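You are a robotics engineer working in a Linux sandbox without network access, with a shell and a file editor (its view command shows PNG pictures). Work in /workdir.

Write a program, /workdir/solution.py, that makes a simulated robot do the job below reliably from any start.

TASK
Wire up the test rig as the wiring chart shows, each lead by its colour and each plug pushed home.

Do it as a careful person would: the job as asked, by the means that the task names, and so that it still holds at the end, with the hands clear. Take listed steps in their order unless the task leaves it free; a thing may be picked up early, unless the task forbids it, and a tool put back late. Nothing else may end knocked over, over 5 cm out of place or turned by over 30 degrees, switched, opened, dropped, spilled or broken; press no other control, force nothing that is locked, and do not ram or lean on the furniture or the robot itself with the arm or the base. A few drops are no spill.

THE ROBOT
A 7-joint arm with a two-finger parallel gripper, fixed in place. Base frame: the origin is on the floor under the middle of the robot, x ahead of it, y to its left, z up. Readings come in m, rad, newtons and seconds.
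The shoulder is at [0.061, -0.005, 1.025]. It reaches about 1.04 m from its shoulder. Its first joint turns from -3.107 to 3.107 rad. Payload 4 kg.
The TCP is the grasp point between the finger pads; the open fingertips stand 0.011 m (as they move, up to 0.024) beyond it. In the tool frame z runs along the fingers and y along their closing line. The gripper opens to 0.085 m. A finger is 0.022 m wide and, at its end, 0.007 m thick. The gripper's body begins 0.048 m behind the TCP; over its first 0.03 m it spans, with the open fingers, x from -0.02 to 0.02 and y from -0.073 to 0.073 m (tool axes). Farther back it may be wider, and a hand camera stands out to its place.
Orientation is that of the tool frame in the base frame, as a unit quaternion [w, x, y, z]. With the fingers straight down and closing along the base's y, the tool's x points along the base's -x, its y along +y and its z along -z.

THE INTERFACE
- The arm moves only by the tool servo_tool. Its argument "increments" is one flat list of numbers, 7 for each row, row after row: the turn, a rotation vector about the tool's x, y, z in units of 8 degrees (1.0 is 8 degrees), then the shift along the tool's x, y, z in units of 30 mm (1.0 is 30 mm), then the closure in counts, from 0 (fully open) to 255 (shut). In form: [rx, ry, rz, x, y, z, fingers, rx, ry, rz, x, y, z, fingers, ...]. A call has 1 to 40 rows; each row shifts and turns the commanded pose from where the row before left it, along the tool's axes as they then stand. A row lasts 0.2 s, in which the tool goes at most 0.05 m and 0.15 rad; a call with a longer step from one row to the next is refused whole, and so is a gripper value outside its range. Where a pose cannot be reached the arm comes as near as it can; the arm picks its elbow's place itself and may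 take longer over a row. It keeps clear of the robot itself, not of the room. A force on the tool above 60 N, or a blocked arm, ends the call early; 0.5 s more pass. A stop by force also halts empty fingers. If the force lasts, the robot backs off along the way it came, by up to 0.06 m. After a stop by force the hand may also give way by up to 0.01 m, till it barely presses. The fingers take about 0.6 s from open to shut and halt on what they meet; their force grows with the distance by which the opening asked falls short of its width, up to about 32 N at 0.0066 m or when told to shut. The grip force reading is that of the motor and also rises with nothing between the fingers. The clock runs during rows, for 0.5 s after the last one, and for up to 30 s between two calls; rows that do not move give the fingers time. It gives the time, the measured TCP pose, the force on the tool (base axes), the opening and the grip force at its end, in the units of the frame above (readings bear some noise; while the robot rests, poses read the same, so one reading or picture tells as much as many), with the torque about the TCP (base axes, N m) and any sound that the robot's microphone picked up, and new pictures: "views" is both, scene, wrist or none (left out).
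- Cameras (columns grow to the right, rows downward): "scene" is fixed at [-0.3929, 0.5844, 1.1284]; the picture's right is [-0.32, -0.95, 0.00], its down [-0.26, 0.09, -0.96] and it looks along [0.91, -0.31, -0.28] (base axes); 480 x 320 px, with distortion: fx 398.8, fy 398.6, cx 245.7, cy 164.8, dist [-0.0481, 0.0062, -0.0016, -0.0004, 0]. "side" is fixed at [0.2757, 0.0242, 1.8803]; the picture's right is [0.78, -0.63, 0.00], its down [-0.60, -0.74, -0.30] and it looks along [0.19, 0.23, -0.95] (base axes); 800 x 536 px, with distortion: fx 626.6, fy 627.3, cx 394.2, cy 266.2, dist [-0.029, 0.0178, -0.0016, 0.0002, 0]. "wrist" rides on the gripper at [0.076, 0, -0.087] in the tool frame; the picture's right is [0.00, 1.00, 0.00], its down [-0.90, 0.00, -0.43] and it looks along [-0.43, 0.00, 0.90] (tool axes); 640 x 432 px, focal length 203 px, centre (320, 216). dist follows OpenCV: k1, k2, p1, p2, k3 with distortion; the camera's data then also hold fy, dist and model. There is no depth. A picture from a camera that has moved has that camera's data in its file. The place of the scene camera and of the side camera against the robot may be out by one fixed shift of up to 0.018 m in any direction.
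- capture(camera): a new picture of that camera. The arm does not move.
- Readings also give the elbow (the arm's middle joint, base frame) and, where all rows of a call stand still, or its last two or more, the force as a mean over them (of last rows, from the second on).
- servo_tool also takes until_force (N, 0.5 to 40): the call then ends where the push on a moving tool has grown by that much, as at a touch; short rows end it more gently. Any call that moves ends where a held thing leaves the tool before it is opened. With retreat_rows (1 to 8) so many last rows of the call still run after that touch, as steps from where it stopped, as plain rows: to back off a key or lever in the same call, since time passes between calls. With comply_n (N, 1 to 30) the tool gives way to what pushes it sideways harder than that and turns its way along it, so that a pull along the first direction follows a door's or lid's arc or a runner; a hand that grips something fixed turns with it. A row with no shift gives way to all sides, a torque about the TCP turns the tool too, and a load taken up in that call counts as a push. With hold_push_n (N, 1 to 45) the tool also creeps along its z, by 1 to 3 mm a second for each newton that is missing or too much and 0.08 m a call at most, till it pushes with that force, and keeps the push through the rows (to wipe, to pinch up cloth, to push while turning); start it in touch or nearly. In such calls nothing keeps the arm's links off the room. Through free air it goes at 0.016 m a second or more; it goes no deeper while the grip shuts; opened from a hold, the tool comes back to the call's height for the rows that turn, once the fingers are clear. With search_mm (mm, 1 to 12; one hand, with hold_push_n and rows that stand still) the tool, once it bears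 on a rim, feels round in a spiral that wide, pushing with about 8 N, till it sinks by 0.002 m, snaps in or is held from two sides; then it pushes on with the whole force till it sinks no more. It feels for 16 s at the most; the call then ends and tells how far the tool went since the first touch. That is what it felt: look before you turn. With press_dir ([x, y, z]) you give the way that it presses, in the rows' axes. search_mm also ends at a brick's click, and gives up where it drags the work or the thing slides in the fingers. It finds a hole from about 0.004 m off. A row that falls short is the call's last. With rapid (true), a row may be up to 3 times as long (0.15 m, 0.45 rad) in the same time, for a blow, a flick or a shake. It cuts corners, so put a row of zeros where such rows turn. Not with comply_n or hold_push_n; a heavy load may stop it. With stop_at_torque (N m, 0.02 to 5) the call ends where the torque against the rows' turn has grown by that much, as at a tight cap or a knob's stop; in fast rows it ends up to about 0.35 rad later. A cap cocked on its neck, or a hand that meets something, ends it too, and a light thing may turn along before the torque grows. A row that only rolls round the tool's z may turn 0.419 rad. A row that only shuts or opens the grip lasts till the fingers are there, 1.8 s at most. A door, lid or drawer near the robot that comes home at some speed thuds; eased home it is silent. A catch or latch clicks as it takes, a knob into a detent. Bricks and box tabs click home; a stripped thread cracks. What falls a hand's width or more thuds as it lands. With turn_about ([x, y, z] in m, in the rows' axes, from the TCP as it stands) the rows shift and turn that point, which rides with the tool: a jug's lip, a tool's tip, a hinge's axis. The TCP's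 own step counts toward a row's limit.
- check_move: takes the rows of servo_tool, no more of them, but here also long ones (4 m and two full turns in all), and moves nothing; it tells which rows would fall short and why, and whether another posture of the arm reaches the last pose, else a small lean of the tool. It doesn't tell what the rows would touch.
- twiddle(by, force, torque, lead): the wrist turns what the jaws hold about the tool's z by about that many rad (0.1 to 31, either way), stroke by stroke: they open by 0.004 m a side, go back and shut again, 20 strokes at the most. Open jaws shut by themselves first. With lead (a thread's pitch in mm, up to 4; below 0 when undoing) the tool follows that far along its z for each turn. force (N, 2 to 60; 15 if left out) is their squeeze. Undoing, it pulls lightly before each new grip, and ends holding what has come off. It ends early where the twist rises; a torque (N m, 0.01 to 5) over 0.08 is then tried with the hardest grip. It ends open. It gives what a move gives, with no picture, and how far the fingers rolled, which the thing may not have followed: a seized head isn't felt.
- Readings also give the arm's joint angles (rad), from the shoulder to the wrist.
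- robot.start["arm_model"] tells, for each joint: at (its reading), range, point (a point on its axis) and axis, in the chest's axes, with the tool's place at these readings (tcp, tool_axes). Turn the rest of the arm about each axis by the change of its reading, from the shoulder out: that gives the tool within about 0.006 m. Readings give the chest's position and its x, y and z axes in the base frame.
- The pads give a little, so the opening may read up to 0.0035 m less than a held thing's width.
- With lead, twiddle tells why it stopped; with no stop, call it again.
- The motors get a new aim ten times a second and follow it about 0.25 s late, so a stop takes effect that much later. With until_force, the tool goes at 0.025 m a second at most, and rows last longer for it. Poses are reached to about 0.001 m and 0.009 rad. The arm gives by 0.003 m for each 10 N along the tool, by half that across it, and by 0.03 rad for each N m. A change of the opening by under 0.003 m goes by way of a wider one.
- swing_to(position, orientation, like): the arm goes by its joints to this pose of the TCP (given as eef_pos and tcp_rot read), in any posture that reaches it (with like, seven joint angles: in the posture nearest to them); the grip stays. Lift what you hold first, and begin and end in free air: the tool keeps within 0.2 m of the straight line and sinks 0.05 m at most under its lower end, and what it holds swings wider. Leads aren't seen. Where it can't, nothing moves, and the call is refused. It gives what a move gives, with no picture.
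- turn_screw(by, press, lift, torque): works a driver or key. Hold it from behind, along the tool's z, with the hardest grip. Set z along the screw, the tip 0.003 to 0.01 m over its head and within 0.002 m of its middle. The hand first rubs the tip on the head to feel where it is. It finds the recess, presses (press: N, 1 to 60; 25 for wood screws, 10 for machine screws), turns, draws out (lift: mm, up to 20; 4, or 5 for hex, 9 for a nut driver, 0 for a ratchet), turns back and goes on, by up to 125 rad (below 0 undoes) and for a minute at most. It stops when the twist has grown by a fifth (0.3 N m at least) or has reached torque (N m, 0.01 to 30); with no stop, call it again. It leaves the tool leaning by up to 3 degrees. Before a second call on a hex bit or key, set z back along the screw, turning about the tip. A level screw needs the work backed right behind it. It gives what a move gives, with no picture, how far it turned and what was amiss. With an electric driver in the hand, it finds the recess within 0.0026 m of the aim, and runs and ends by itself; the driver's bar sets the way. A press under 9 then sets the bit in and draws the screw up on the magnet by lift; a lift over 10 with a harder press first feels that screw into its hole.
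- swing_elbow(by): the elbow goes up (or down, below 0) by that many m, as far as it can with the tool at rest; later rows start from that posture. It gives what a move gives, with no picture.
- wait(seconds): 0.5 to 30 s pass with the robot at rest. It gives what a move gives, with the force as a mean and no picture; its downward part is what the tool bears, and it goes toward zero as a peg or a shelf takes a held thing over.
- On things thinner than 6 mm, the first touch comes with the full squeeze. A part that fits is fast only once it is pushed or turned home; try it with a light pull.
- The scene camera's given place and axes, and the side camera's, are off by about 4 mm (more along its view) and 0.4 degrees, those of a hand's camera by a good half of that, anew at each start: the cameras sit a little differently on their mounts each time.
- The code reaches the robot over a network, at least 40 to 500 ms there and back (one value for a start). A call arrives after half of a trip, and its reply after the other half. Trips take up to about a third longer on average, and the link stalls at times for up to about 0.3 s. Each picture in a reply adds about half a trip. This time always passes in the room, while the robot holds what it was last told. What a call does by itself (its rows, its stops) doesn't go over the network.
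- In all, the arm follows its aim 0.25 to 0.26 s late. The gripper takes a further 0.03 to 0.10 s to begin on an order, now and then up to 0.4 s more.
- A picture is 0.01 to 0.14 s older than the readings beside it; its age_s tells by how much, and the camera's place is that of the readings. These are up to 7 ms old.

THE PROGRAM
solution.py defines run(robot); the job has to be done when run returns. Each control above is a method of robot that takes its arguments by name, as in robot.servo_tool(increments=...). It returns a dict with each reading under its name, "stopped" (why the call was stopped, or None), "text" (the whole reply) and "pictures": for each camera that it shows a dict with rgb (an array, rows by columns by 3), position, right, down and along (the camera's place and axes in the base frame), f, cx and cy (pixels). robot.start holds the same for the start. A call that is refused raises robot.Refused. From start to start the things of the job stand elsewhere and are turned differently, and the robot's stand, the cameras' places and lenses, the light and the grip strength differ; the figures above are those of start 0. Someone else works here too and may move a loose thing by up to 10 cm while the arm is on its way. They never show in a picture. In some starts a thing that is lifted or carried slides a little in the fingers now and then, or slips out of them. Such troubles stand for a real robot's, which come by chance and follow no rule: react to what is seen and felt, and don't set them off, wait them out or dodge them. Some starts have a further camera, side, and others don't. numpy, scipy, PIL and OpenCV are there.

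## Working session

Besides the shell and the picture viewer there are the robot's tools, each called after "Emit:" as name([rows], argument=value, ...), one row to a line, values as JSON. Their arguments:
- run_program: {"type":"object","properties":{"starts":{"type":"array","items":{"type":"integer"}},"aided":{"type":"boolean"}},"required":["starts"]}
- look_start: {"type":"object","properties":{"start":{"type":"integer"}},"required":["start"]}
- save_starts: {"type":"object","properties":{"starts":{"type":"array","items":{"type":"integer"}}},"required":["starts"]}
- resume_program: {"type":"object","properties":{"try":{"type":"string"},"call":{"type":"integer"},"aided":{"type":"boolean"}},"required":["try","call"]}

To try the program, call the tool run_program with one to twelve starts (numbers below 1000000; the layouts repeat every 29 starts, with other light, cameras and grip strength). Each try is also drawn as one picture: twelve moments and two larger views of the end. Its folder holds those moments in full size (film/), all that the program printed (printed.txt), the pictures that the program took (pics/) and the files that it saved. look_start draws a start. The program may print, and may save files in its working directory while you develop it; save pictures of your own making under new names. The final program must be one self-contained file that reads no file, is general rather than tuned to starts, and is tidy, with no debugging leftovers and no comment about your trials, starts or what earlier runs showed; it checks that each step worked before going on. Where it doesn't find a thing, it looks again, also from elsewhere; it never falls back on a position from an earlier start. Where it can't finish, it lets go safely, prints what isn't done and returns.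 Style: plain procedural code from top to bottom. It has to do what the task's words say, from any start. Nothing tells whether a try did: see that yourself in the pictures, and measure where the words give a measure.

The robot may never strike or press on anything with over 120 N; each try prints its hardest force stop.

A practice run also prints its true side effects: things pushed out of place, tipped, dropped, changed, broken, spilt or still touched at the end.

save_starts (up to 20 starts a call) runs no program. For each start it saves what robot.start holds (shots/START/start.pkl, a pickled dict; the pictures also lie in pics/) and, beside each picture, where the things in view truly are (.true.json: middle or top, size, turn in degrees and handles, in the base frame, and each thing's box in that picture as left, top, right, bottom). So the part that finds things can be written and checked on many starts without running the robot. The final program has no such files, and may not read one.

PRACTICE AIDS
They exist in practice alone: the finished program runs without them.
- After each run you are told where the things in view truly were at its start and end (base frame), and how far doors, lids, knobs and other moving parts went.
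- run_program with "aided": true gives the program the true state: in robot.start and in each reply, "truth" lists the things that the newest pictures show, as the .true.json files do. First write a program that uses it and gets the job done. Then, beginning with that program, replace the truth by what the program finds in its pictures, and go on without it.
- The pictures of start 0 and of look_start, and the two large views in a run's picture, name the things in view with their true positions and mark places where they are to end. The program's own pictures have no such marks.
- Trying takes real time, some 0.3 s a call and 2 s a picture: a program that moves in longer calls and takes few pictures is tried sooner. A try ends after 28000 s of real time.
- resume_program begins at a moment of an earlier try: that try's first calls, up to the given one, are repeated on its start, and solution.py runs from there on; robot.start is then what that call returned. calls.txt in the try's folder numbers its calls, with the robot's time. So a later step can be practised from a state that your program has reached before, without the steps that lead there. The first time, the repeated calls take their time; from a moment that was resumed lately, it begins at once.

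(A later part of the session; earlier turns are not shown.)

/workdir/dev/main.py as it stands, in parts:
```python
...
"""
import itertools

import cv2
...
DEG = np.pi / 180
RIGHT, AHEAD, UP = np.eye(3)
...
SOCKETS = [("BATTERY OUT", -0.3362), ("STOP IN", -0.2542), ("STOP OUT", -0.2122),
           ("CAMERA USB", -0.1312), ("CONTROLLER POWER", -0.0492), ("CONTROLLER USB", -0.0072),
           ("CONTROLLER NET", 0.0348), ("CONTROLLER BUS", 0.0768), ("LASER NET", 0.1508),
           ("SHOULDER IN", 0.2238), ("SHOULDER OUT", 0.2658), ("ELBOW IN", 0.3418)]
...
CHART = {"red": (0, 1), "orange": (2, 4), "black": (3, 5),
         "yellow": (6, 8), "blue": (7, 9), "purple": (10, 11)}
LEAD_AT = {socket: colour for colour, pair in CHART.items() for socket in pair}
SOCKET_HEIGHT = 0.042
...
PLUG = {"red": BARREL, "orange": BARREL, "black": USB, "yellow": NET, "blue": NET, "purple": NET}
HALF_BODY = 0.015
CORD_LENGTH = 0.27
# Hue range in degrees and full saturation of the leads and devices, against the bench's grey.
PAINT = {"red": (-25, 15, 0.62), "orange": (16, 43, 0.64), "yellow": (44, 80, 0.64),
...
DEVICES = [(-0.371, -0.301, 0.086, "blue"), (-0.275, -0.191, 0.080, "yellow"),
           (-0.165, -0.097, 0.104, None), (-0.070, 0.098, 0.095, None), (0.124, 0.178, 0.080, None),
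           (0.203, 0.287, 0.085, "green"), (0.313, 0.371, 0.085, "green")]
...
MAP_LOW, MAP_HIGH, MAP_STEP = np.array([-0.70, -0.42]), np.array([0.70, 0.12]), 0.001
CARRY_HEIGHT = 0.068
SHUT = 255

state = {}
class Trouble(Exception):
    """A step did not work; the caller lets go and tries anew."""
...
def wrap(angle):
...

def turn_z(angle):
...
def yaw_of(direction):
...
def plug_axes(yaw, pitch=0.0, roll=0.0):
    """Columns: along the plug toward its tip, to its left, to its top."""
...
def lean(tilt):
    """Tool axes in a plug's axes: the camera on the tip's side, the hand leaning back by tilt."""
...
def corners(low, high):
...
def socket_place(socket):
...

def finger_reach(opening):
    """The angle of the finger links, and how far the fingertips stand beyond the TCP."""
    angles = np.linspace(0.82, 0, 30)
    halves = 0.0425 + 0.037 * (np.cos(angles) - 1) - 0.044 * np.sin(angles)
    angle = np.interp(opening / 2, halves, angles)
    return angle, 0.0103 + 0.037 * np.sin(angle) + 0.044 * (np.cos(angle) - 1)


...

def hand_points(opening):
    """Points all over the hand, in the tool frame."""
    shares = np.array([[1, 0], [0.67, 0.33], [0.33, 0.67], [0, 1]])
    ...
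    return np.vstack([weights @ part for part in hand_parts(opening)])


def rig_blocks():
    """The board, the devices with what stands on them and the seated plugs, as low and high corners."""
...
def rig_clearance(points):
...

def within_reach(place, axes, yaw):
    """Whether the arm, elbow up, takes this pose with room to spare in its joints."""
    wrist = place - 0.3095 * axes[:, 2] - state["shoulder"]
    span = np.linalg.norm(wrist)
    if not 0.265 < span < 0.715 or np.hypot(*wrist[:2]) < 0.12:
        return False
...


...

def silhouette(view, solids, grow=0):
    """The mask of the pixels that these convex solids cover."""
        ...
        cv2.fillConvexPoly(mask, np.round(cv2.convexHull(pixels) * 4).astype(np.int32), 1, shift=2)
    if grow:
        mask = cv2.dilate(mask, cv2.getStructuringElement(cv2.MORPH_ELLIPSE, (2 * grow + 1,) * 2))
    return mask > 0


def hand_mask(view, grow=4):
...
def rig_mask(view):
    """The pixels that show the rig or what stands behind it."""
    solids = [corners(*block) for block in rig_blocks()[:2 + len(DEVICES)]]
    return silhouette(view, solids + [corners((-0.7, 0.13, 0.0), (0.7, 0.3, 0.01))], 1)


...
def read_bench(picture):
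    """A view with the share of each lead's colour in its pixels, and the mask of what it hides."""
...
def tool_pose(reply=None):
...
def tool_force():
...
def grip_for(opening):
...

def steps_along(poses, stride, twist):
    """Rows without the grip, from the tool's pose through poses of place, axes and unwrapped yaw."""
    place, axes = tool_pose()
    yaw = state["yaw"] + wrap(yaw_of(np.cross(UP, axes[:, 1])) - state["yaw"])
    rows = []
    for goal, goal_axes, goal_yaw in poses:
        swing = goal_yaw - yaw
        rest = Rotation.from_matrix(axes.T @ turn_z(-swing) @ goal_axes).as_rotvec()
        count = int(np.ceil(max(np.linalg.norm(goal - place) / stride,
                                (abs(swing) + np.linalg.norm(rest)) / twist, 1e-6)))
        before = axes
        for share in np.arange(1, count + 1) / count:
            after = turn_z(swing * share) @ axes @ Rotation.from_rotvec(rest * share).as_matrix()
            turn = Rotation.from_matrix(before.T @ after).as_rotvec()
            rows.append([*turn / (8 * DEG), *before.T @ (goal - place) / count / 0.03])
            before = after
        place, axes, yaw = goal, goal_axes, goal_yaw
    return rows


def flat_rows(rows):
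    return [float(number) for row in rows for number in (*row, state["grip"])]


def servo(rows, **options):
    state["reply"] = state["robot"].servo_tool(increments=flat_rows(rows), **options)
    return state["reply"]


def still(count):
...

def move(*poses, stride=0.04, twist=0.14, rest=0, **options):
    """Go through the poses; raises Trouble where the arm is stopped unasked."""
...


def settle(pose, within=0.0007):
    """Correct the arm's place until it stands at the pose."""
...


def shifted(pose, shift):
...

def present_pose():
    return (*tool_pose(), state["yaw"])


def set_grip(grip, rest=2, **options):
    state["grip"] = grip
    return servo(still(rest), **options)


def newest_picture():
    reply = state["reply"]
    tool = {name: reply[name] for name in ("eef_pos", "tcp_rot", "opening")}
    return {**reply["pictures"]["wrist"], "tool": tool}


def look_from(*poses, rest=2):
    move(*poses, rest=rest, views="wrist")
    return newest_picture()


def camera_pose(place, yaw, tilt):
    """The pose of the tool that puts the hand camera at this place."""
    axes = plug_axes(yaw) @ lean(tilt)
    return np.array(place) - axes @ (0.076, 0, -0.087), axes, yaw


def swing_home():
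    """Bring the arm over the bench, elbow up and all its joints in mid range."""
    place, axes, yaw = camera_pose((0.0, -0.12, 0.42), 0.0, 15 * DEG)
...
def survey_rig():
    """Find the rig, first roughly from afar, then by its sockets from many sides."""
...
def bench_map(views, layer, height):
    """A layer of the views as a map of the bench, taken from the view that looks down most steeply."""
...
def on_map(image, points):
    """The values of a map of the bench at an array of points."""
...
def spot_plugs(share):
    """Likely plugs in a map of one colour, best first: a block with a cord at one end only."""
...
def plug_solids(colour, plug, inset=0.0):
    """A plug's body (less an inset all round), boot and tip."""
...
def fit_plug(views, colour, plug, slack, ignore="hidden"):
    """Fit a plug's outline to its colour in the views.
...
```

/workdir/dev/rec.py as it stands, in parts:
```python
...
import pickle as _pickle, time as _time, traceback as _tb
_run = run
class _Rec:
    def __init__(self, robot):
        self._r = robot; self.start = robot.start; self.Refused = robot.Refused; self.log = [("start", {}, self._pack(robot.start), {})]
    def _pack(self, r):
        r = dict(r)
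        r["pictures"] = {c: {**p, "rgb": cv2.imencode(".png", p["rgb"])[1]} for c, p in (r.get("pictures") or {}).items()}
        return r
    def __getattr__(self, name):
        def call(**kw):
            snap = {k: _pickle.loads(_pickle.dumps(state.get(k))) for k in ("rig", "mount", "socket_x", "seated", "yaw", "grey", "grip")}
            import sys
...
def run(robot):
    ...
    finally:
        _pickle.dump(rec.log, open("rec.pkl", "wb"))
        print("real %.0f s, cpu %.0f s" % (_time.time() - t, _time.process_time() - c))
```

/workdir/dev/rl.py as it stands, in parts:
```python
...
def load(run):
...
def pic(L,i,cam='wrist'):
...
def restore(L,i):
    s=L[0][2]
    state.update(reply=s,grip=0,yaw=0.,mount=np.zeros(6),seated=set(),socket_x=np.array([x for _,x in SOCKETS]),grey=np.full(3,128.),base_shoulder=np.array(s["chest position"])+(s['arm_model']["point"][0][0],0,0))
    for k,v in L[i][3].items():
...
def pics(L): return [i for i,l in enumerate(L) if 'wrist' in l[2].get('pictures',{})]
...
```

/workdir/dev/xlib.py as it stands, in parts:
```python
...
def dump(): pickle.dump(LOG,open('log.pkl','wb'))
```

View /workdir/v/a.png

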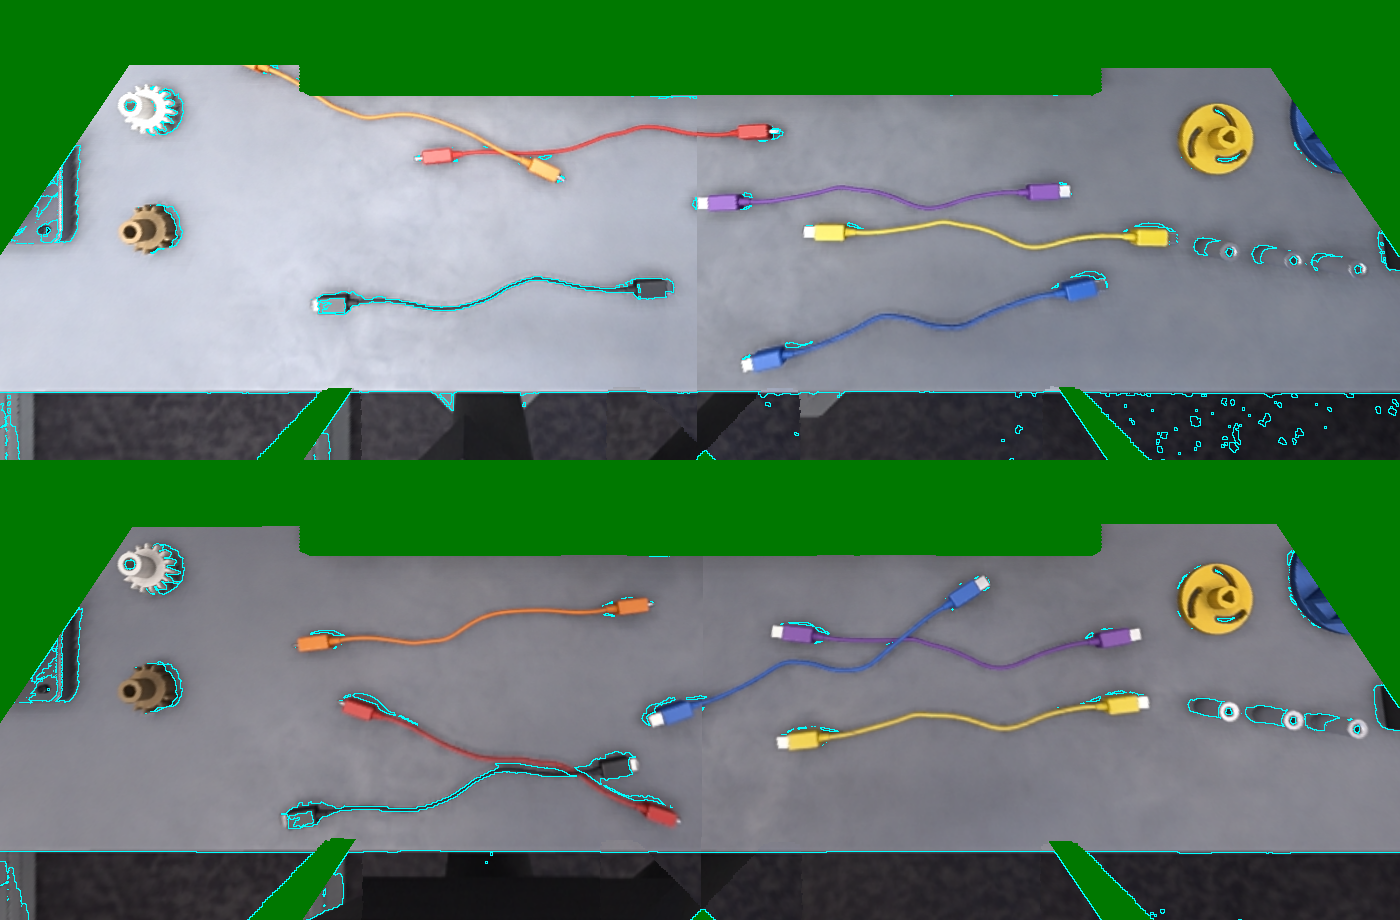

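```bash
cd /workdir/dev; cp main.py main_v0.py; python3 - <<'E'
s=open('main.py').read().rstrip()+"\n"
s=s.replace('''    solids = [corners(*block) for block in rig_blocks()[:2 + len(DEVICES)]]
    return silhouette(view, solids + [corners((-0.7, 0.13, 0.0), (0.7, 0.3, 0.01))], 1)''','''    solids = [corners(*block) for block in rig_blocks()[:2 + len(DEVICES)]]
    solids += [solid for socket in state["seated"] for solid in plug_solids(LEAD_AT[socket], seated_plug(socket))[:1]]
    return silhouette(view, solids + [corners((-0.7, 0.13, 0.0), (0.7, 0.3, 0.01))], 1)''')
s=s.replace('''def finger_reach(opening):''','''def seated_plug(socket):
    return {"place": socket_place(socket) - AHEAD * HALF_BODY, "axes": plug_axes(0.0)}


def finger_reach(opening):''')
s=s.replace('''def hand_points(opening):''','''@functools.cache
def hand_points(opening):''').replace("import itertools\n","import functools\nimport itertools\n")
open('main.py','w').write(s)
E
cat > part2.py <<'E'


def cord_ridge(share):
    return np.clip((cv2.GaussianBlur(share, (0, 0), 1.3) - cv2.GaussianBlur(share, (0, 0), 5)) / 0.25, 0, 1)


def trace_cord(ridge, start, yaw, length=CORD_LENGTH):
    """Follow a cord over a map; each row of the result is x, y, yaw and how well it shows there."""
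    paths, turns = np.array([[[start[0], start[1], yaw, 1.0]]]), np.arange(-3, 4) * 8 * DEG
    for _ in range(int(length / CORD_STEP)):
        yaws = (paths[:, -1, 2:3] + turns).ravel()
        paths = np.repeat(paths, len(turns), 0)
        places = paths[:, -1, :2] + CORD_STEP * np.c_[-np.sin(yaws), np.cos(yaws)]
        paths = np.concatenate([paths, np.c_[places, yaws, on_map(ridge, places)][:, None]], 1)
        paths = paths[np.argsort((np.diff(paths[..., 2]) ** 2).sum(1) - paths[..., 3].sum(1))]
        _, distinct = np.unique(np.round(paths[:, -1, :3] / (0.002, 0.002, 0.25)), axis=0, return_index=True)
        paths = paths[np.sort(distinct)[:70]]
    return paths[0]


def loose_plugs(colour, share):
    """The plugs of a lead that lie on the bench, each with the course of its cord."""
    ridge, plugs = cord_ridge(share), []
    if colour == "black":
        share = np.maximum(share, 0.8 * cv2.morphologyEx(share, cv2.MORPH_CLOSE, disc(6)))
    for plug in spot_plugs(share)[:8]:
        along = plug["axes"][:, 0]
        cord = trace_cord(ridge, plug["place"] - along * 0.025, yaw_of(-along))
        beyond = trace_cord(ridge, plug["place"] + along * 0.022, yaw_of(along), 0.05)
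        merit = plug["score"] + cord[:30, 3].mean() - 0.6 * max(beyond[1:, 3].mean() - 0.4, 0)
        doubts = sum(np.linalg.norm(plug["place"] - place) < 0.012 for place in state["doubted"])
        plugs.append({**plug, "colour": colour, "cord": cord, "merit": merit - 0.15 * doubts})
    wanted = sum(socket not in state["seated"] for socket in CHART[colour])
    return sorted((plug for plug in plugs if plug["merit"] > 1.55), key=lambda plug: -plug["merit"])[:wanted]


def survey_bench(wander):
    """Look down on the bench, from places that vary by wander; gives the views."""
    shift = state["dice"].uniform(-1, 1, 3) * (0.05, 0.03, 0.03) * wander
    places = [np.array([x, -0.12, 0.31]) + shift for x in (-0.27, 0.0, 0.27)]
    if tool_pose()[0][0] > 0:
        places.reverse()
    views = []
    for place in places:
        poses = [camera_pose(place * (narrow, 1, 1), 0.0, 8 * DEG) for narrow in (1.0, 0.85, 0.7, 0.5)]
        views.append(read_bench(look_from(*route(next((pose for pose in poses if within_reach(*pose)), poses[-1])))))
    return views


def clutter_maps(views, colour, plug):
    """Maps of what lies in the fingers' way: the other cords, and bulky things but for this plug."""
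    def layer(view):
        own = silhouette(view, plug_solids(colour, plug), 3) if plug else np.zeros_like(view["hand"])
        painted = {name: view["share"][name] > 0.5 for name in CHART if name != "black"}
        near_paint = cv2.dilate(np.max(list(painted.values()), 0).astype(np.uint8), disc(2)) > 0
        leads = {**painted, "black": (view["value"] < 0.6) & ~near_paint}
        others = np.max([mask for name, mask in leads.items() if name != colour], 0)
        return {"others": others, "all": others | (leads[colour] & ~own)}

    maps, _ = bench_map(views, layer, 0.004)
    floor = cv2.dilate(cv2.morphologyEx(maps["all"], cv2.MORPH_OPEN, disc(16)), disc(2))
    bulky = cv2.morphologyEx(maps["all"], cv2.MORPH_OPEN, disc(5))
    return {"cords": maps["others"] * (1 - floor), "bulky": bulky * (1 - floor)}


# ---------------------------------------------------------------- choosing a grip

def plug_hold(plug):
    """A plug as a thing to grip. Its yaw is counted so that turning it to 0 lays the cord in a U."""
    left, right = CHART[plug["colour"]]
    anchor = next((socket for socket in (left, right) if socket in state["seated"]), None)
    far_end = plug["cord"][-1, :2] if anchor is None else socket_place(anchor)[:2]
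    chord = plug["place"][:2] - far_end
    socket = (left if chord[0] < 0 else right) if anchor is None else left + right - anchor
    outward = (90 if socket == left else -90) * DEG
    chord_yaw = outward + wrap(yaw_of(chord) - outward)
    return {**plug, "socket": socket, "anchor": anchor, "size": PLUG[plug["colour"]][:2], "tow": 0.0,
            "yaw": chord_yaw + wrap(yaw_of(plug["axes"][:, 0]) - chord_yaw)}


def cord_holds(lead, cord):
    """Places to grip a cord, given from its loose end on, so as to tow that end out."""
    return [{**lead, "place": np.array([x, y, CORD_WIDTH / 2]), "axes": plug_axes(yaw), "yaw": wrap(yaw),
             "size": (CORD_WIDTH, CORD_WIDTH), "tow": 0.025 + index * CORD_STEP, "end": cord[0, :2]}
            for index, (x, y, yaw, shown) in enumerate(cord[:30])
            if index % 3 == 2 and shown > 0.6 and (lead["anchor"] is None or y < -0.09 or abs(
                x - socket_place(lead["anchor"])[0]) > 0.06)]


@functools.cache
def grip_styles(on_cord):
    """Ways to grip with their cost, cheapest first. Only a direct one lets a plug go into its socket."""
    styles = []
    for flip, tilt, roll, swivel, back, gap, lift in itertools.product(
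            (0, 180), (24, 18, 30, 13, 36, 0, 46), (0,) if on_cord else (0, -9, 9, -17, 17),
            (0, -10, 10, -20, 20, -33, 33, -46, 46), (0,) if on_cord else (0, 4, 10, -8), (7, 4), (1.5, 5.5)):
        if lift > 2 and (on_cord or roll) or roll and abs(swivel) > 20:
            continue
        direct = not (on_cord or flip or roll) and abs(swivel) <= 20 and 13 <= tilt <= 36 and 0 <= back <= 4
        cost = (abs(tilt - (24 if direct else 10)) / 14 + abs(roll) / 4 + abs(swivel) / 10 + abs(back) / 5
                + (7 - gap) / 4 + (lift - 1.5) / 2 + (0 if direct else 7) + (4 if on_cord else 0))
        styles.append({"cost": cost, "direct": direct, "flip": flip * DEG, "tilt": tilt * DEG, "roll": roll * DEG,
                       "swivel": swivel * DEG, "back": back / 1000, "gap": gap / 1000, "lift": lift / 1000})
    return sorted(styles, key=lambda style: style["cost"])


def grip_pose(hold, style):
    """The tool's pose and opening for a style of grip."""
    width, height = hold["size"]
    yaw = hold["yaw"] + style["swivel"] - np.copysign(style["flip"], hold["yaw"])
    pitch = np.arcsin(hold["axes"][2, 0]) * np.cos(yaw - hold["yaw"])
    frame = plug_axes(yaw, pitch, style["roll"])
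    axes = frame @ lean(style["tilt"])
    opening = round(width / np.cos(style["swivel"]) + 2 * style["gap"] + 0.020 * abs(np.tan(style["swivel"])), 3)
    ahead = 0.011 if hold["tow"] else HALF_BODY - 0.0045 - style["back"] - 0.011 * np.cos(style["tilt"])
    place = hold["place"] + frame[:, 0] * ahead - axes[:, 2] * finger_reach(width)[1]
    lowest = min((place + hand_points(span) @ axes.T)[:, 2].min() for span in (opening, width))
    bottom = max(hold["place"][2] - height / 2, 0) + (0.0005 if hold["tow"] else style["lift"])
    return (place + frame[:, 2] * (bottom - lowest) / frame[2, 2], axes, yaw), opening


def clutter_cost(hold, pose, opening, clutter):
    """How much lies where the fingers come down and close."""
    across, beside = np.meshgrid(np.arange(-0.013, 0.0121, 0.002), np.arange(0, opening / 2 + 0.0095, 0.0015))
    ends = np.stack([across, beside, np.full_like(across, finger_reach(opening)[1])], -1)
    ends = pose[0] + np.vstack([ends, ends * (1, -1, 1)]) @ pose[1].T
    on_top = np.vstack([beside, beside]) < hold["size"][0] / 2 - 0.001
    weight = np.where(on_top, 1.5, np.where(ends[..., 2] < 0.0052, 1.0, 0.12))
    return (weight * on_map(clutter["cords"], ends) + ~on_top * on_map(clutter["bulky"], ends)).sum() / 2


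def socket_pose(socket, held, out):
    """The tool's pose that holds a plug this far out from its seat."""
    seat = seated_plug(socket)
    axes = seat["axes"] @ held["axes"].T
    return seat["place"] - AHEAD * out - axes @ held["place"], axes, 0.0


def plan_grip(holds, clutter, direct_only=False):
    """The cheapest grip on any of the holds that is within reach and clear of the rig; else None."""
    best = None
    for hold in holds:
        failures = state["failures"][hold["colour"]]
        for style in grip_styles(hold["tow"] > 0):
            cost = style["cost"] + hold["tow"] * 40
            if best and cost >= best["cost"]:
                break
            if direct_only and not style["direct"]:
                continue
            pose, opening = grip_pose(hold, style)
            if not (within_reach(*pose) and within_reach(*shifted(pose, UP * 0.06))):
                continue
            axes = plug_axes(0.0) @ lean(style["tilt"])
            if style["direct"] and not all(within_reach(socket_place(hold["socket"]) + (0, -out, 0.015), axes, 0.0)
                                           for out in (0.02, 0.06)):
                continue
            clearance = rig_clearance(pose[0] + hand_points(opening) @ pose[1].T)
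            if clearance < 0.0015:
                continue
            cost += max(0.005 - clearance, 0) * 500 + clutter_cost(hold, pose, opening, clutter)
            cost += sum(3.0 for tried in failures if tried == grip_kind(hold, style))
            if not best or cost < best["cost"]:
                best = {**style, "cost": cost, "hold": hold, "pose": pose, "opening": opening}
    return best


def grip_kind(hold, style):
    return hold["socket"], round(hold["tow"] / 0.04), style["direct"], bool(style["roll"]), bool(style["flip"])


def plan_lead(colour, plugs, views, share):
    """The best next grip on a lead: on a plug if it can be had, else on the cord."""
    plans = []
    for plug in plugs:
        hold = plug_hold(plug)
        plan = plan_grip([hold] + cord_holds(hold, plug["cord"]), clutter_maps(views, colour, plug))
        if plan:
            slack = 0.3 - np.linalg.norm(plug["cord"][-1, :2] - socket_place(hold["socket"])[:2])
            plans.append({**plan, "plug": plug, "cost": plan["cost"] + 15 * max(slack, 0) * (len(plugs) > 1)})
    anchors = [socket for socket in CHART[colour] if socket in state["seated"]]
    if anchors and not plugs:
        seat = seated_plug(anchors[0])["place"]
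        camera = min((view["place"] for view in views), key=lambda place: abs(place[0] - seat[0]))
        boot = camera + (seat - AHEAD * 0.025 - camera) * camera[2] / (camera[2] - seat[2])
        cord = trace_cord(cord_ridge(share), boot, np.pi)
        cord = cord[:np.argmax(np.cumsum(cord[:, 3] - 0.5)) + 1][::-1]
        lead = {"colour": colour, "anchor": anchors[0], "socket": sum(CHART[colour]) - anchors[0]}
        plan = plan_grip(cord_holds(lead, cord), clutter_maps(views, colour, None))
        plans += [{**plan, "plug": None}] if plan else []
    return min(plans, key=lambda plan: plan["cost"], default=None)


def plan_next(views):
    """The next grip: a begun lead comes first, then the one nearest the rig, where loops will lie."""
    shares, _ = bench_map(views, lambda view: view["share"], 0.008)
    plugs = {colour: loose_plugs(colour, shares[colour])
             for colour, sockets in CHART.items() if not state["seated"].issuperset(sockets)}

    def urgency(colour):
        begun = any(socket in state["seated"] for socket in CHART[colour])
        nearness = np.mean([plug["place"][1] for plug in plugs[colour]] or [-0.3])
        return 0.5 * begun + 0.3 * (colour == state["last"]) + nearness - 0.12 * len(state["failures"][colour])

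    for colour in sorted(plugs, key=urgency, reverse=True):
        plan = plan_lead(colour, plugs[colour], views, shares[colour])
        if plan:
            state["last"] = colour
            return plan
    return None


# ---------------------------------------------------------------- picking up and putting down

def look_closely(plan):
    """Look at the plug from two near places and plan the grip anew; the hand ends just above it."""
    hold, colour = plan["hold"], plan["hold"]["colour"]
    state["grip"] = grip_for(plan["opening"] + 0.008)
    above = shifted(plan["pose"], UP * HOVER)
    beside = [shifted(above, UP * 0.06 + side * plan["pose"][1][:, 1] * (1, 1, 0)) for side in (-0.055, 0.055, 0)]
    beside = [pose for pose in beside if within_reach(*pose) and
              rig_clearance(pose[0] + hand_points(0.04) @ pose[1].T) > 0.008] or [shifted(above, UP * 0.06)]
    views = [read_bench(look_from(*route(shifted(beside[0], UP * 0.04)), beside[0]))]
    if hold["tow"]:
        ridge = cord_ridge(bench_map(views, lambda view: {"cord": view["share"][colour]}, 0.003)[0]["cord"])
        beside_cord = hold["place"] + np.arange(-0.012, 0.0121, 0.001)[:, None] * hold["axes"][:, 1]
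        shown = cv2.GaussianBlur(on_map(ridge, beside_cord)[None], (0, 0), 1.5)[0]
        if shown.max() < 0.4:
            raise Trouble("the cord is no longer there")
        hold = {**hold, "place": beside_cord[shown.argmax()]}
    else:
        share = bench_map(views, lambda view: {"plug": view["share"][colour]}, 0.008)[0]["plug"]
        if on_map(cv2.blur(share, (9, 9)), hold["place"][None])[0] < 0.3:
            state["doubted"].append(hold["place"])
            raise Trouble("the plug is no longer there")
        views.append(read_bench(look_from(shifted(above, UP * 0.05), above)))
        hold = plug_hold({**hold, **measure_plug(views, hold)})
    clutter = clutter_maps(views, colour, plan["plug"] if hold["tow"] else hold)
    fresh = plan_grip([hold], clutter)
    if not fresh:
        raise Trouble("no grip was found")
    return fresh


def measure_plug(views, plug):
    """The pose of a plug on the bench; it is taken to lie flat unless it plainly does not."""
    colour = plug["colour"]
    width, height = PLUG[colour][:2]
    flat = {"place": np.r_[plug["place"][:2], height / 2], "axes": plug_axes(yaw_of(plug["axes"][:, 0]))}
    flat = fit_plug(views, colour, flat, (10, 10, 0.05, 0.1, 0.1, 20))
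    flat = fit_plug(views, colour, flat, (3, 3, 0.05, 0.1, 0.1, 5))
    free = fit_plug(views, colour, flat, (3, 3, 5, 5, 10, 5))
    pitch = np.arcsin(free["axes"][2, 0])
    raised = free["place"][2] > max(width, height) / 2 + 0.0015 and free["misfit"] < flat["misfit"]
    note("measure", colour, flat["place"], flat["misfit"], "free", free["shift"], free["misfit"], "raised", raised)
    best = {**free, "axes": plug_axes(yaw_of(free["axes"][:, 0]), pitch)} if raised else flat
    if best["misfit"] > 0.35:
        state["doubted"].append(plug["place"])
        raise Trouble("what lies there is not the plug")
    return {"place": best["place"], "axes": best["axes"]}


def take_hold(plan):
    """Come down, shut the fingers and check their width; gives the held thing's pose in the tool frame."""
    hold, pose = plan["hold"], plan["pose"]
    state["grip"] = grip_for(plan["opening"])
    above = shifted(pose, UP * HOVER)
    if abs(pose[2] - state["yaw"]) > 25 * DEG:
        move(shifted(present_pose(), UP * 0.07))
        move(*route(shifted(above, UP * 0.07)))
    move(above, stride=0.02, rest=2)
    settle(above, 0.001)
    move(shifted(pose, UP * 0.004), stride=0.004, until_force=6)
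    if tool_pose()[0][2] > pose[0][2] + 0.0075:
        raise Trouble("the fingers came down on something")
    if move(pose, stride=0.0015, until_force=4, rest=1)["stopped"]:
        move(shifted(present_pose(), UP * 0.0007), rest=1)
    reply = set_grip(SHUT, 4)
    place, axes = tool_pose()
    note("grip", hold["colour"], "opening", reply["opening"], "off", (place - pose[0]) * 1000, "force", tool_force())
    width, height = hold["size"]
    slop = 0.0045 if plan["roll"] else 0.0015
    if not (0.0008 if hold["tow"] else height - 0.0015) < reply["opening"] < width + slop:
        raise Trouble("the fingers did not close on the lead alone")
    along = hold["axes"][:, 0] - axes[:, 1] * (hold["axes"][:, 0] @ axes[:, 1])
    along /= np.linalg.norm(along)
    left = axes[:, 1] * np.sign(axes[:, 1] @ hold["axes"][:, 1])
    return {"place": axes.T @ (hold["place"] - place) * (1, 0, 1),
            "axes": axes.T @ np.stack([along, left, np.cross(along, left)], 1)}


def carry(*poses):
    """Move a held lead, gently enough to stop at a snag."""
    opening = state["reply"]["opening"]
    reply = move(*poses, stride=0.02, twist=0.1, until_force=SNAG)
    if reply["opening"] < 0.6 * opening:
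        raise Trouble("the lead slipped out of the fingers")
    if reply["stopped"]:
        raise Trouble("the lead is caught: " + reply["stopped"])


def lift_clear(held):
    """Lift what is held to the carrying height, and away from the rig."""
    place, axes, yaw = present_pose()
    _, y, z = place + axes @ held["place"]
    raised = (place + UP * (CARRY_HEIGHT - z), axes, yaw)
    carry(shifted(present_pose(), UP * 0.012 - AHEAD * 0.003 * (y > -0.06)),
          shifted(raised, AHEAD * min(-0.075 - y, 0)))


def free_pose(plan, held, clutter, roll=0.0):
    """The tool's pose to lay the held part of a lead where its plug will be easy to grip."""
    hold = plan["hold"]
    crowd = cv2.GaussianBlur(np.maximum(clutter["cords"], clutter["bulky"]), (0, 0), 13)
    _, axes, yaw = plan["pose"]
    end = hold.get("end", hold["place"][:2])
    wanted_turn = 0.0 if hold["tow"] else np.clip(hold["yaw"], -60 * DEG, 60 * DEG) - hold["yaw"]
    spots = []
    for x, y, part in itertools.product(np.arange(-0.40, 0.41, 0.015), np.arange(-0.23, -0.09, 0.015), (0, 0.5, 1)):
        spot, turn = np.array([x, y]), part * wanted_turn
        way = np.linalg.norm(spot - end)
        if way > hold["tow"] + 0.25 or hold["tow"] and way < hold["tow"] + 0.05:
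            continue
        if hold["anchor"] is not None:
            boot = spot - plug_axes(hold["yaw"] + turn)[:2, 0] * 0.025 * (not hold["tow"])
            if np.linalg.norm(boot - socket_place(hold["anchor"])[:2] - (0, -0.04)) > 0.8 * CORD_LENGTH - hold["tow"]:
                continue
        landing = spot + (end - spot) * hold["tow"] / max(way, 1e-3)
        toward = np.linalg.norm(spot - socket_place(hold["socket"])[:2] - (0, -0.12))
        cost = 8 * way + 4 * toward + 100 * max(landing[1] + 0.09, 0) + abs(wanted_turn - turn)
        spots.append((cost + 25 * on_map(crowd, np.array([spot, landing])).sum(), x, y, turn))
    for _, x, y, turn in sorted(spots):
        turned = turn_z(turn) @ axes
        rolls = [Rotation.from_rotvec(turned @ held["axes"][:, 0] * side * roll).as_matrix() for side in (1, -1)]
        for rolled in rolls[::(-1) ** len(state["failures"][hold["colour"]])]:
            laid = rolled @ turned
            place = np.array([x, y, hold["size"][1] / 2 + 0.001]) - laid @ held["place"]
            points = place + hand_points(plan["opening"]) @ laid.T
            pose = (place + UP * max(0.0015 - points[:, 2].min(), 0.002 * bool(roll)), laid, yaw + turn)
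            regrip = (np.array([x, y, 0.02]), plug_axes(hold["yaw"] + turn) @ lean(15 * DEG), hold["yaw"] + turn)
            if within_reach(*pose) and rig_clearance(points) > 0.01 and (hold["tow"] or within_reach(*regrip)):
                return pose
    raise Trouble("there is no free place for the lead")


def lay_down(plan, held, clutter, roll=0.0):
    """Put the held part of a lead on a free place; with roll, tip a plug over onto its broad side."""
    pose = free_pose(plan, held, clutter, roll)
    lift_clear(held)
    carry(*route(shifted(pose, UP * (CARRY_HEIGHT - 0.01))), shifted(pose, UP * 0.008))
    move(pose, stride=0.002, until_force=3)
    set_grip(grip_for(plan["opening"]), 3)
    place, axes, yaw = present_pose()
    move((place - axes[:, 2] * 0.03, axes, yaw), stride=0.008)
    move(shifted(present_pose(), UP * 0.1))


def let_go():
    """Set down whatever is held, right where it is, and raise the hand."""
    if state["grip"] == SHUT and state["reply"]["opening"] > 0.001:
        place, axes, yaw = present_pose()
        clear = (place + AHEAD * min(-0.085 - place[1], 0), axes, yaw)
        lowest = (place + hand_points(0.03) @ axes.T)[:, 2].min()
        if lowest < 0.012 or not move(clear, stride=0.004, until_force=15)["stopped"]:
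            move(shifted(present_pose(), UP * min(0.002 - lowest, 0)), stride=0.004, until_force=5)
    set_grip(grip_for(max(state["reply"]["opening"], 0.014) + 0.010), 3)
    move(shifted(present_pose(), UP * max(0.17 - tool_pose()[0][2], 0.01)), stride=0.02, until_force=30)


# ---------------------------------------------------------------- plugging in

def see_held(colour, held, slack):
    """The held plug's pose in the tool frame, as the newest picture shows it."""
    view = read_bench(newest_picture())
    view["fingers"] = hand_mask(view, 2) if colour == "black" else np.zeros_like(view["hand"])
    place, axes = tool_pose()
    fit = fit_plug([view], colour, {"place": place + axes @ held["place"], "axes": axes @ held["axes"]},
                   slack, "fingers")
    note("held", colour, fit["shift"], fit["misfit"])
    return {**fit, "place": axes.T @ (fit["place"] - place), "axes": axes.T @ fit["axes"]}


def still_out(held):
    """How far the held plug's body stands off the face of the rig."""
    place, axes = tool_pose()
    return -(place + axes @ held["place"])[1] - HALF_BODY


def push_home(held, search):
    """Push the held plug in and try it with a light pull; gives whether it is fast."""
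    press = (tool_pose()[1].T @ AHEAD).tolist()
    reply = servo(still(5), hold_push_n=PUSH, search_mm=search, press_dir=press)
    note("push", reply["text"].split("\n")[0][:200], "heard", reply.get("heard"), "out", still_out(held) * 1000, tool_force())
    snapped = "snap" in reply["text"] and "heard" in reply
    if still_out(held) > 0.003:
        return False
    relax()
    pulled = move(shifted(present_pose(), -AHEAD * 0.004), stride=0.0004, until_force=PULL)
    note("pull", bool(pulled["stopped"]), tool_force(), still_out(held) * 1000)
    relax()
    note("relaxed", tool_force(), still_out(held) * 1000)
    return bool(pulled["stopped"]) and still_out(held) < 0.0025


def relax():
    """Give way until the tool neither pushes nor pulls."""
    for _ in range(4):
        servo(still(2))
        force = tool_force() - state["bias"]
        if np.abs(force).max() < 1.5:
            return
        servo([[0, 0, 0, *tool_pose()[1].T @ force * 0.00015 / 0.03]])


def plug_in(plan, held):
    """Carry a held plug to its socket and push it home; gives whether it went."""
    hold = plan["hold"]
    colour, socket, tip = hold["colour"], hold["socket"], PLUG[hold["colour"]][2]
    servo(still(1), views="wrist")
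    held = see_held(colour, held, (4, 0.3, 0.3, 0.3, 0.5, 0.5))
    first = see_held(colour, held, (4, 1, 4, 1, 6, 2))
    lift_clear(held)
    before = socket_pose(socket, held, tip + 0.014)
    carry(*route(shifted(before, UP * (CARRY_HEIGHT - SOCKET_HEIGHT) - AHEAD * 0.02)), before)
    for search in (3, 6):
        move(before, stride=0.01, rest=3, views="wrist")
        state["bias"] = tool_force()
        now = see_held(colour, first, (4, 1, 4, 1, 6, 2))
        if now["misfit"] > 0.3 or np.abs(now["shift"] / (3, 2, 3, 6, 7, 5)).max() > 1:
            return False
        settle(socket_pose(socket, held, tip + 0.004), 0.0005)
        move(socket_pose(socket, held, tip + 0.001), stride=0.002, rest=1)
        if push_home(held, search):
            state["seated"].add(socket)
            set_grip(grip_for(hold["size"][0] + 0.011), 3)
            move(shifted(present_pose(), UP * 0.03 - AHEAD * 0.004), stride=0.01)
            move(shifted(present_pose(), UP * 0.08 - AHEAD * 0.03))
            return True
        move(shifted(present_pose(), -AHEAD * (tip + 0.008 - still_out(held))), stride=0.002)
    return False


def work_on(plan, views):
    """Grip as planned, then plug in or, where the grip does not allow it, lay the lead out better."""
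    colour = plan["hold"]["colour"]
    clutter = clutter_maps(views, colour, plan["plug"])
    plan = look_closely(plan)
    state["trying"] = grip_kind(plan["hold"], plan)
    note("plan", colour, plan["hold"]["socket"], plan["hold"]["place"], "yaw", plan["hold"]["yaw"] / DEG, "tow", plan["hold"]["tow"],
         {k: round(plan[k] / DEG) for k in ("flip", "tilt", "roll", "swivel")}, {k: plan[k] for k in ("back", "gap", "lift", "direct", "cost")})
    held = take_hold(plan)
    width, height = plan["hold"]["size"]
    on_edge = width > height and not plan["roll"] and state["reply"]["opening"] < (width + height) / 2 - 0.0002
    if on_edge or not plan["direct"]:
        lay_down(plan, held, clutter, 55 * DEG * on_edge)
    elif not plug_in(plan, held):
        state["failures"][colour].append(state["trying"])
        lay_down(plan, held, clutter)
    else:
        print(f"{colour} plug is in {SOCKETS[plan['hold']['socket']][0]}")


def run(robot):
    shoulder = np.array(robot.start["chest position"]) + (robot.start["arm_model"]["point"][0][0], 0, 0)
    state.update(robot=robot, reply=robot.start, base_shoulder=shoulder, grip=0, yaw=0.0, mount=np.zeros(6),
                 socket_x=np.array([x for _, x in SOCKETS]), grey=np.full(3, 128.0), seated=set(), doubted=[],
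                 failures={colour: [] for colour in CHART}, last=None, dice=np.random.default_rng(1))
    survey_rig()
    note("rig", state["rig"], state["shoulder"])
    move(shifted(present_pose(), UP * 0.1))
    wander = 0
    for _ in range(24):
        if len(state["seated"]) == len(SOCKETS):
            break
        views = survey_bench(wander)
        plan = plan_next(views)
        wander = 0 if plan else 1
        if plan:
            state["trying"] = grip_kind(plan["hold"], plan)
            try:
                work_on(plan, views)
            except (Trouble, robot.Refused) as trouble:
                print(f"{plan['hold']['colour']} lead: {trouble}")
                state["failures"][plan["hold"]["colour"]].append(state["trying"])
                let_go()
                wander = 1
    survey_bench(0)
    print("seated", sorted(state["seated"]))
E
python3 - <<'E'
s=open('main.py').read()
s=s.replace('''CORD_LENGTH = 0.27
''','''CORD_LENGTH, CORD_WIDTH, CORD_STEP = 0.27, 0.0044, 0.006
''')
s=s.replace('''CARRY_HEIGHT = 0.068
SHUT = 255
''','''CARRY_HEIGHT, HOVER = 0.068, 0.03
PUSH, PULL, SNAG = 20, 2.5, 7  # newtons
SHUT = 255
''')
s=s.replace('''def silhouette(view, solids, grow=0):''','''def disc(radius):
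    return cv2.getStructuringElement(cv2.MORPH_ELLIPSE, (2 * radius + 1,) * 2)


def silhouette(view, solids, grow=0):''')
s=s.replace('''    if grow:
        mask = cv2.dilate(mask, cv2.getStructuringElement(cv2.MORPH_ELLIPSE, (2 * grow + 1,) * 2))
    return mask > 0''','''    return cv2.dilate(mask, disc(grow)) > 0''')
s=s.replace('''def within_reach(place, axes, yaw):
    """Whether the arm, elbow up, takes this pose with room to spare in its joints."""
    wrist = place - 0.3095 * axes[:, 2] - state["shoulder"]
    span = np.linalg.norm(wrist)
    if not 0.265 < span < 0.715 or''','''def within_reach(place, axes, yaw):
    """Whether the arm, elbow up, takes this pose with room to spare in its joints."""
    wrist = place - 0.3095 * axes[:, 2] - state["shoulder"]
    span = np.linalg.norm(wrist)
    if not 0.26 < span < 0.715 or''')
s=s.replace('''def steps_along(poses, stride, twist):
    """Rows without the grip, from the tool's pose through poses of place, axes and unwrapped yaw."""
    place, axes = tool_pose()
    yaw = state["yaw"] + wrap(yaw_of(np.cross(UP, axes[:, 1])) - state["yaw"])
    rows = []
    for goal, goal_axes, goal_yaw in poses:
        swing = goal_yaw - yaw
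        rest = Rotation.from_matrix(axes.T @ turn_z(-swing) @ goal_axes).as_rotvec()
        count = int(np.ceil(max(np.linalg.norm(goal - place) / stride,
                                (abs(swing) + np.linalg.norm(rest)) / twist, 1e-6)))
        before = axes
        for share in np.arange(1, count + 1) / count:
            after = turn_z(swing * share) @ axes @ Rotation.from_rotvec(rest * share).as_matrix()
            turn = Rotation.from_matrix(before.T @ after).as_rotvec()
            rows.append([*turn / (8 * DEG), *before.T @ (goal - place) / count / 0.03])
            before = after
        place, axes, yaw = goal, goal_axes, goal_yaw
    return rows
''','''def present_pose():
    """A pose is the tool's place, its axes and the yaw of its camera's side, which is not wrapped."""
    place, axes = tool_pose()
    return place, axes, state["yaw"] + wrap(yaw_of(np.cross(UP, axes[:, 1])) - state["yaw"])


def poses_along(goals, stride, twist):
    """Poses in short steps from the present one through the goals."""
    poses = [present_pose()]
    for goal, goal_axes, goal_yaw in goals:
        place, axes, yaw = poses[-1]
        swing = goal_yaw - yaw
        rest = Rotation.from_matrix(axes.T @ turn_z(-swing) @ goal_axes).as_rotvec()
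        count = int(np.ceil(max(np.linalg.norm(goal - place) / stride,
                                (abs(swing) + np.linalg.norm(rest)) / twist, 1e-6)))
        poses += [(place + (goal - place) * share,
                   turn_z(swing * share) @ axes @ Rotation.from_rotvec(rest * share).as_matrix(),
                   yaw + swing * share) for share in np.arange(1, count + 1) / count]
    return poses


def route(goal):
    """Goals that lead to this one, straight if the arm's reach allows, else turning first, last or higher up."""
    start = present_pose()
    ways = [[goal], [(goal[0], *start[1:]), goal], [(start[0], *goal[1:]), goal]]
    ways += [[shifted(pose, UP * rise) for pose in [start] + way] + [goal] for rise in (0.05, 0.11) for way in ways]
    return min(ways, key=lambda way: sum(not within_reach(*pose) for pose in poses_along(way, 0.03, 0.2)))
''')
s=s.replace('''def flat_rows(rows):
    return [float(number) for row in rows for number in (*row, state["grip"])]


def servo(rows, **options):
    state["reply"] = state["robot"].servo_tool(increments=flat_rows(rows), **options)
''','''def servo(rows, **options):
    increments = [float(number) for row in rows for number in (*row, state["grip"])]
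    state["reply"] = state["robot"].servo_tool(increments=increments, **options)
''')
a=s.index("def move(*poses");b=s.index("def settle(")
s=s[:a]+'''def move(*goals, stride=0.04, twist=0.14, rest=0, views=None, until_force=None):
    """Go through the goals; raises Trouble where the arm is stopped unasked."""
    poses = poses_along(goals, stride, twist)
    rows = [[*Rotation.from_matrix(axes.T @ next_axes).as_rotvec() / (8 * DEG), *axes.T @ (next_place - place) / 0.03]
            for (place, axes, _), (next_place, next_axes, _) in zip(poses, poses[1:])] + still(rest)
    for first in range(0, len(rows), 40):
        options = {"until_force": until_force, "views": views if first + 40 >= len(rows) else None}
        reply = servo(rows[first:first + 40], **{name: value for name, value in options.items() if value})
        if reply["stopped"]:
            break
    place, axes = tool_pose()
    state["yaw"] = min(poses, key=lambda pose: np.linalg.norm(pose[0] - place) + np.abs(pose[1] - axes).max())[2]
    if reply["stopped"] and not until_force:
        raise Trouble(reply["stopped"])
    return reply


'''+s[b:]
s=s.replace('''def present_pose():
    return (*tool_pose(), state["yaw"])


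''','')
open('main.py','w').write(s.rstrip()+"\n"+open('part2.py').read())
E
rm part2.py
python3 - <<'E'
s=open('/workdir/dev/rec.py').read()
s=s.replace('''("rig", "mount", "socket_x", "seated", "yaw", "grey", "grip")''','''("rig", "mount", "socket_x", "seated", "yaw", "grey", "grip", "failures", "doubted", "last", "bias")''')
s=s.replace('''_run = run
''','''_run = run
np.set_printoptions(precision=3, suppress=True, linewidth=200)
_notes = []
def note(*a):
    f = lambda x: round(float(x), 4) if isinstance(x, (float, np.floating)) else {k: f(v) for k, v in x.items()} if isinstance(x, dict) else x
    _notes.append(" ".join(["#%d t=%.0f" % (len(state["log"]) - 1, state["reply"]["time"])] + [str(f(x)) for x in a]))
_print = print
def print(*a):
    note("PRINT", *a)
    if "is in" not in str(a[0]): _print(str(" ".join(map(str, a)))[:110])
''')
s=s.replace('''        _pickle.dump(rec.log, open("rec.pkl", "wb"))
''','''        _pickle.dump(rec.log, open("rec.pkl", "wb"))
        open("notes.txt", "w").write("\\n".join(_notes) + "\\n")
''')
open('/workdir/dev/rec.py','w').write(s)
s=open('/workdir/dev/rl.py').read()
s=s.replace("state.update(reply=s,grip=0,","state.update(failures={c:[] for c in CHART},doubted=[],last=None,dice=np.random.default_rng(1),reply=s,grip=0,")
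s+='''
M.note=lambda *a:print(*a)
def show(p):
    if p is None: return None
    h=p['hold'];return (h['colour'],h['socket'],h['place'].round(3),round(h['yaw']/DEG),round(h['tow'],3),{k:round(p[k]/DEG) for k in("flip","tilt","roll","swivel")},{k:round(float(p[k]),4) for k in("back","gap","lift","direct","cost")})
'''
open('/workdir/dev/rl.py','w').write(s)
E
cat > build.sh <<'E'
#!/bin/sh
cd /workdir
if [ "$1" = dbg ]; then cat dev/main.py dev/rec.py > solution.py; else python3 dev/strip.py > solution.py; fi
python3 -m py_compile solution.py
E
chmod +x build.sh
cat > k3.py <<'E'
from rl import *
import time
for run in ('007_start0','007_start1','007_start26'):
    L=load(run);I=pics(L)
    ov=[i for i in I if L[i][3].get('where')==['look_from','move','servo']]
    restore(L,ov[0])
    views=[read_bench(pic(L,i)) for i in ov[:2]]
    t=time.time()
    shares,_=bench_map(views,lambda v:v['share'],0.008)
    for c in CHART:
        P=loose_plugs(c,shares[c])
        print(c,[(p['place'][:2].round(3),round(float(p['merit']),2)) for p in P],round(time.time()-t,1))
        print('    ',show(plan_lead(c,P,views,shares[c])),round(time.time()-t,1))
E
python3 k3.py
```

```text
red [(array([ 0.055, -0.052]), 2.46), (array([-0.261, -0.076]), 2.23)] 0.3
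     ('red', 0, array([-0.261, -0.076,  0.007]), 95, 0.0, {'flip': 0, 'tilt': 24, 'roll': 0, 'swivel': 0}, {'back': 0.0, 'gap': 0.007, 'lift': 0.0015, 'direct': 1.0, 'cost': 0.0}) 0.7
orange [(array([-0.154, -0.092]), 2.11)] 0.8
     ('orange', 4, array([-0.154, -0.092,  0.007]), -115, 0.0, {'flip': 0, 'tilt': 24, 'roll': 0, 'swivel': 0}, {'back': 0.0, 'gap': 0.007, 'lift': 0.0055, 'direct': 1.0, 'cost': 5.3347}) 1.0
black [(array([-0.046, -0.207]), 2.4), (array([-0.358, -0.221]), 2.06)] 1.2
     ('black', 5, array([-0.046, -0.207,  0.007]), -90, 0.0, {'flip': 0, 'tilt': 24, 'roll': 0, 'swivel': 0}, {'back': 0.0, 'gap': 0.007, 'lift': 0.0015, 'direct': 1.0, 'cost': 0.0}) 1.6
yellow [(array([ 0.45 , -0.156]), 2.47), (array([ 0.131, -0.152]), 2.43)] 1.7
     ('yellow', 6, array([ 0.131, -0.152,  0.007]), 90, 0.0, {'flip': 0, 'tilt': 24, 'roll': 0, 'swivel': 0}, {'back': 0.0, 'gap': 0.007, 'lift': 0.0015, 'direct': 1.0, 'cost': 0.0}) 2.1
blue [(array([ 0.38, -0.21]), 2.48), (array([ 0.07 , -0.279]), 2.47)] 2.2
     ('blue', 9, array([ 0.38 , -0.21 ,  0.007]), -80, 0.0, {'flip': 0, 'tilt': 24, 'roll': 0, 'swivel': 0}, {'back': 0.0, 'gap': 0.007, 'lift': 0.0015, 'direct': 1.0, 'cost': 0.0}) 2.6
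purple [(array([ 0.343, -0.113]), 2.48), (array([ 0.024, -0.123]), 2.45)] 2.7
     ('purple', 11, array([ 0.343, -0.113,  0.007]), -90, 0.0, {'flip': 0, 'tilt': 24, 'roll': 0, 'swivel': 0}, {'back': 0.0, 'gap': 0.007, 'lift': 0.0015, 'direct': 1.0, 'cost': 0.0}) 3.0
red [(array([-0.459, -0.078]), 2.46), (array([-0.138, -0.077]), 2.44)] 0.2
     ('red', 0, array([-0.459, -0.078,  0.007]), 90, 0.0, {'flip': 0, 'tilt': 24, 'roll': 0, 'swivel': 0}, {'back': 0.0, 'gap': 0.007, 'lift': 0.0015, 'direct': 1.0, 'cost': 1.7357}) 0.6
orange [(array([ 0.047, -0.035]), 2.47), (array([-0.268, -0.048]), 2.33)] 0.7
     ('orange', 2, array([-0.268, -0.048,  0.007]), 90, 0.0, {'flip': 0, 'tilt': 36, 'roll': 0, 'swivel': -20}, {'back': 0.0, 'gap': 0.007, 'lift': 0.0055, 'direct': 1.0, 'cost': 8.2482}) 1.7
black [(array([-0.364, -0.286]), 2.38), (array([-0.055, -0.276]), 2.29)] 1.9
     ('black', 3, array([-0.364, -0.286,  0.007]), 95, 0.0, {'flip': 0, 'tilt': 18, 'roll': 0, 'swivel': 0}, {'back': 0.0, 'gap': 0.007, 'lift': 0.0015, 'direct': 1.0, 'cost': 0.6641}) 2.3
yellow [(array([ 0.272, -0.037]), 2.46), (array([-0.039, -0.087]), 2.38)] 2.5
     ('yellow', 6, array([-0.039, -0.087,  0.007]), 100, 0.0, {'flip': 0, 'tilt': 24, 'roll': 0, 'swivel': 0}, {'back': 0.0, 'gap': 0.007, 'lift': 0.0015, 'direct': 1.0, 'cost': 1.2802}) 2.9
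blue [(array([ 0.404, -0.279]), 2.47), (array([ 0.094, -0.216]), 2.45)] 3.0
     ('blue', 7, array([ 0.094, -0.216,  0.007]), 80, 0.0, {'flip': 0, 'tilt': 24, 'roll': 0, 'swivel': 0}, {'back': 0.0, 'gap': 0.007, 'lift': 0.0015, 'direct': 1.0, 'cost': 0.0}) 3.3
purple [(array([ 0.396, -0.087]), 2.47), (array([ 0.078, -0.089]), 2.47)] 3.4
     ('purple', 11, array([ 0.396, -0.087,  0.007]), -90, 0.0, {'flip': 0, 'tilt': 24, 'roll': 0, 'swivel': 0}, {'back': 0.0, 'gap': 0.007, 'lift': 0.0015, 'direct': 1.0, 'cost': 0.7457}) 3.8
red [(array([-0.342, -0.17 ]), 2.46), (array([-0.041, -0.274]), 2.44)] 0.2
     ('red', 0, array([-0.342, -0.17 ,  0.007]), 75, 0.0, {'flip': 0, 'tilt': 24, 'roll': 0, 'swivel': 0}, {'back': 0.0, 'gap': 0.007, 'lift': 0.0015, 'direct': 1.0, 'cost': 0.0}) 0.6
orange [(array([-0.387, -0.103]), 2.47), (array([-0.068, -0.067]), 2.45)] 0.7
     ('orange', 4, array([-0.068, -0.067,  0.007]), -85, 0.0, {'flip': 0, 'tilt': 24, 'roll': 0, 'swivel': 0}, {'back': 0.0, 'gap': 0.007, 'lift': 0.0015, 'direct': 1.0, 'cost': 0.9794}) 1.0
black [(array([-0.089, -0.227]), 2.22), (array([-0.39 , -0.272]), 2.12)] 1.3
     ('black', 5, array([-0.089, -0.227,  0.007]), -85, 0.0, {'flip': 0, 'tilt': 36, 'roll': 0, 'swivel': 0}, {'back': 0.0, 'gap': 0.004, 'lift': 0.0015, 'direct': 1.0, 'cost': 1.6071}) 1.6
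yellow [(array([ 0.421, -0.165]), 2.49), (array([ 0.103, -0.2  ]), 2.47)] 1.8
     ('yellow', 6, array([ 0.103, -0.2  ,  0.007]), 95, 0.0, {'flip': 0, 'tilt': 24, 'roll': 0, 'swivel': 0}, {'back': 0.0, 'gap': 0.007, 'lift': 0.0015, 'direct': 1.0, 'cost': 0.0}) 2.1
blue [(array([ 0.265, -0.055]), 2.47), (array([-0.023, -0.172]), 2.46)] 2.2
     ('blue', 9, array([ 0.265, -0.055,  0.007]), -60, 0.0, {'flip': 0, 'tilt': 24, 'roll': 0, 'swivel': 0}, {'back': 0.0, 'gap': 0.007, 'lift': 0.0015, 'direct': 1.0, 'cost': 0.4175}) 2.6
purple [(array([ 0.412, -0.099]), 2.46), (array([ 0.097, -0.095]), 2.42)] 2.7
     ('purple', 11, array([ 0.412, -0.099,  0.007]), -80, 0.0, {'flip': 0, 'tilt': 24, 'roll': 0, 'swivel': 0}, {'back': 0.0, 'gap': 0.007, 'lift': 0.0015, 'direct': 1.0, 'cost': 0.9566}) 3.0
```

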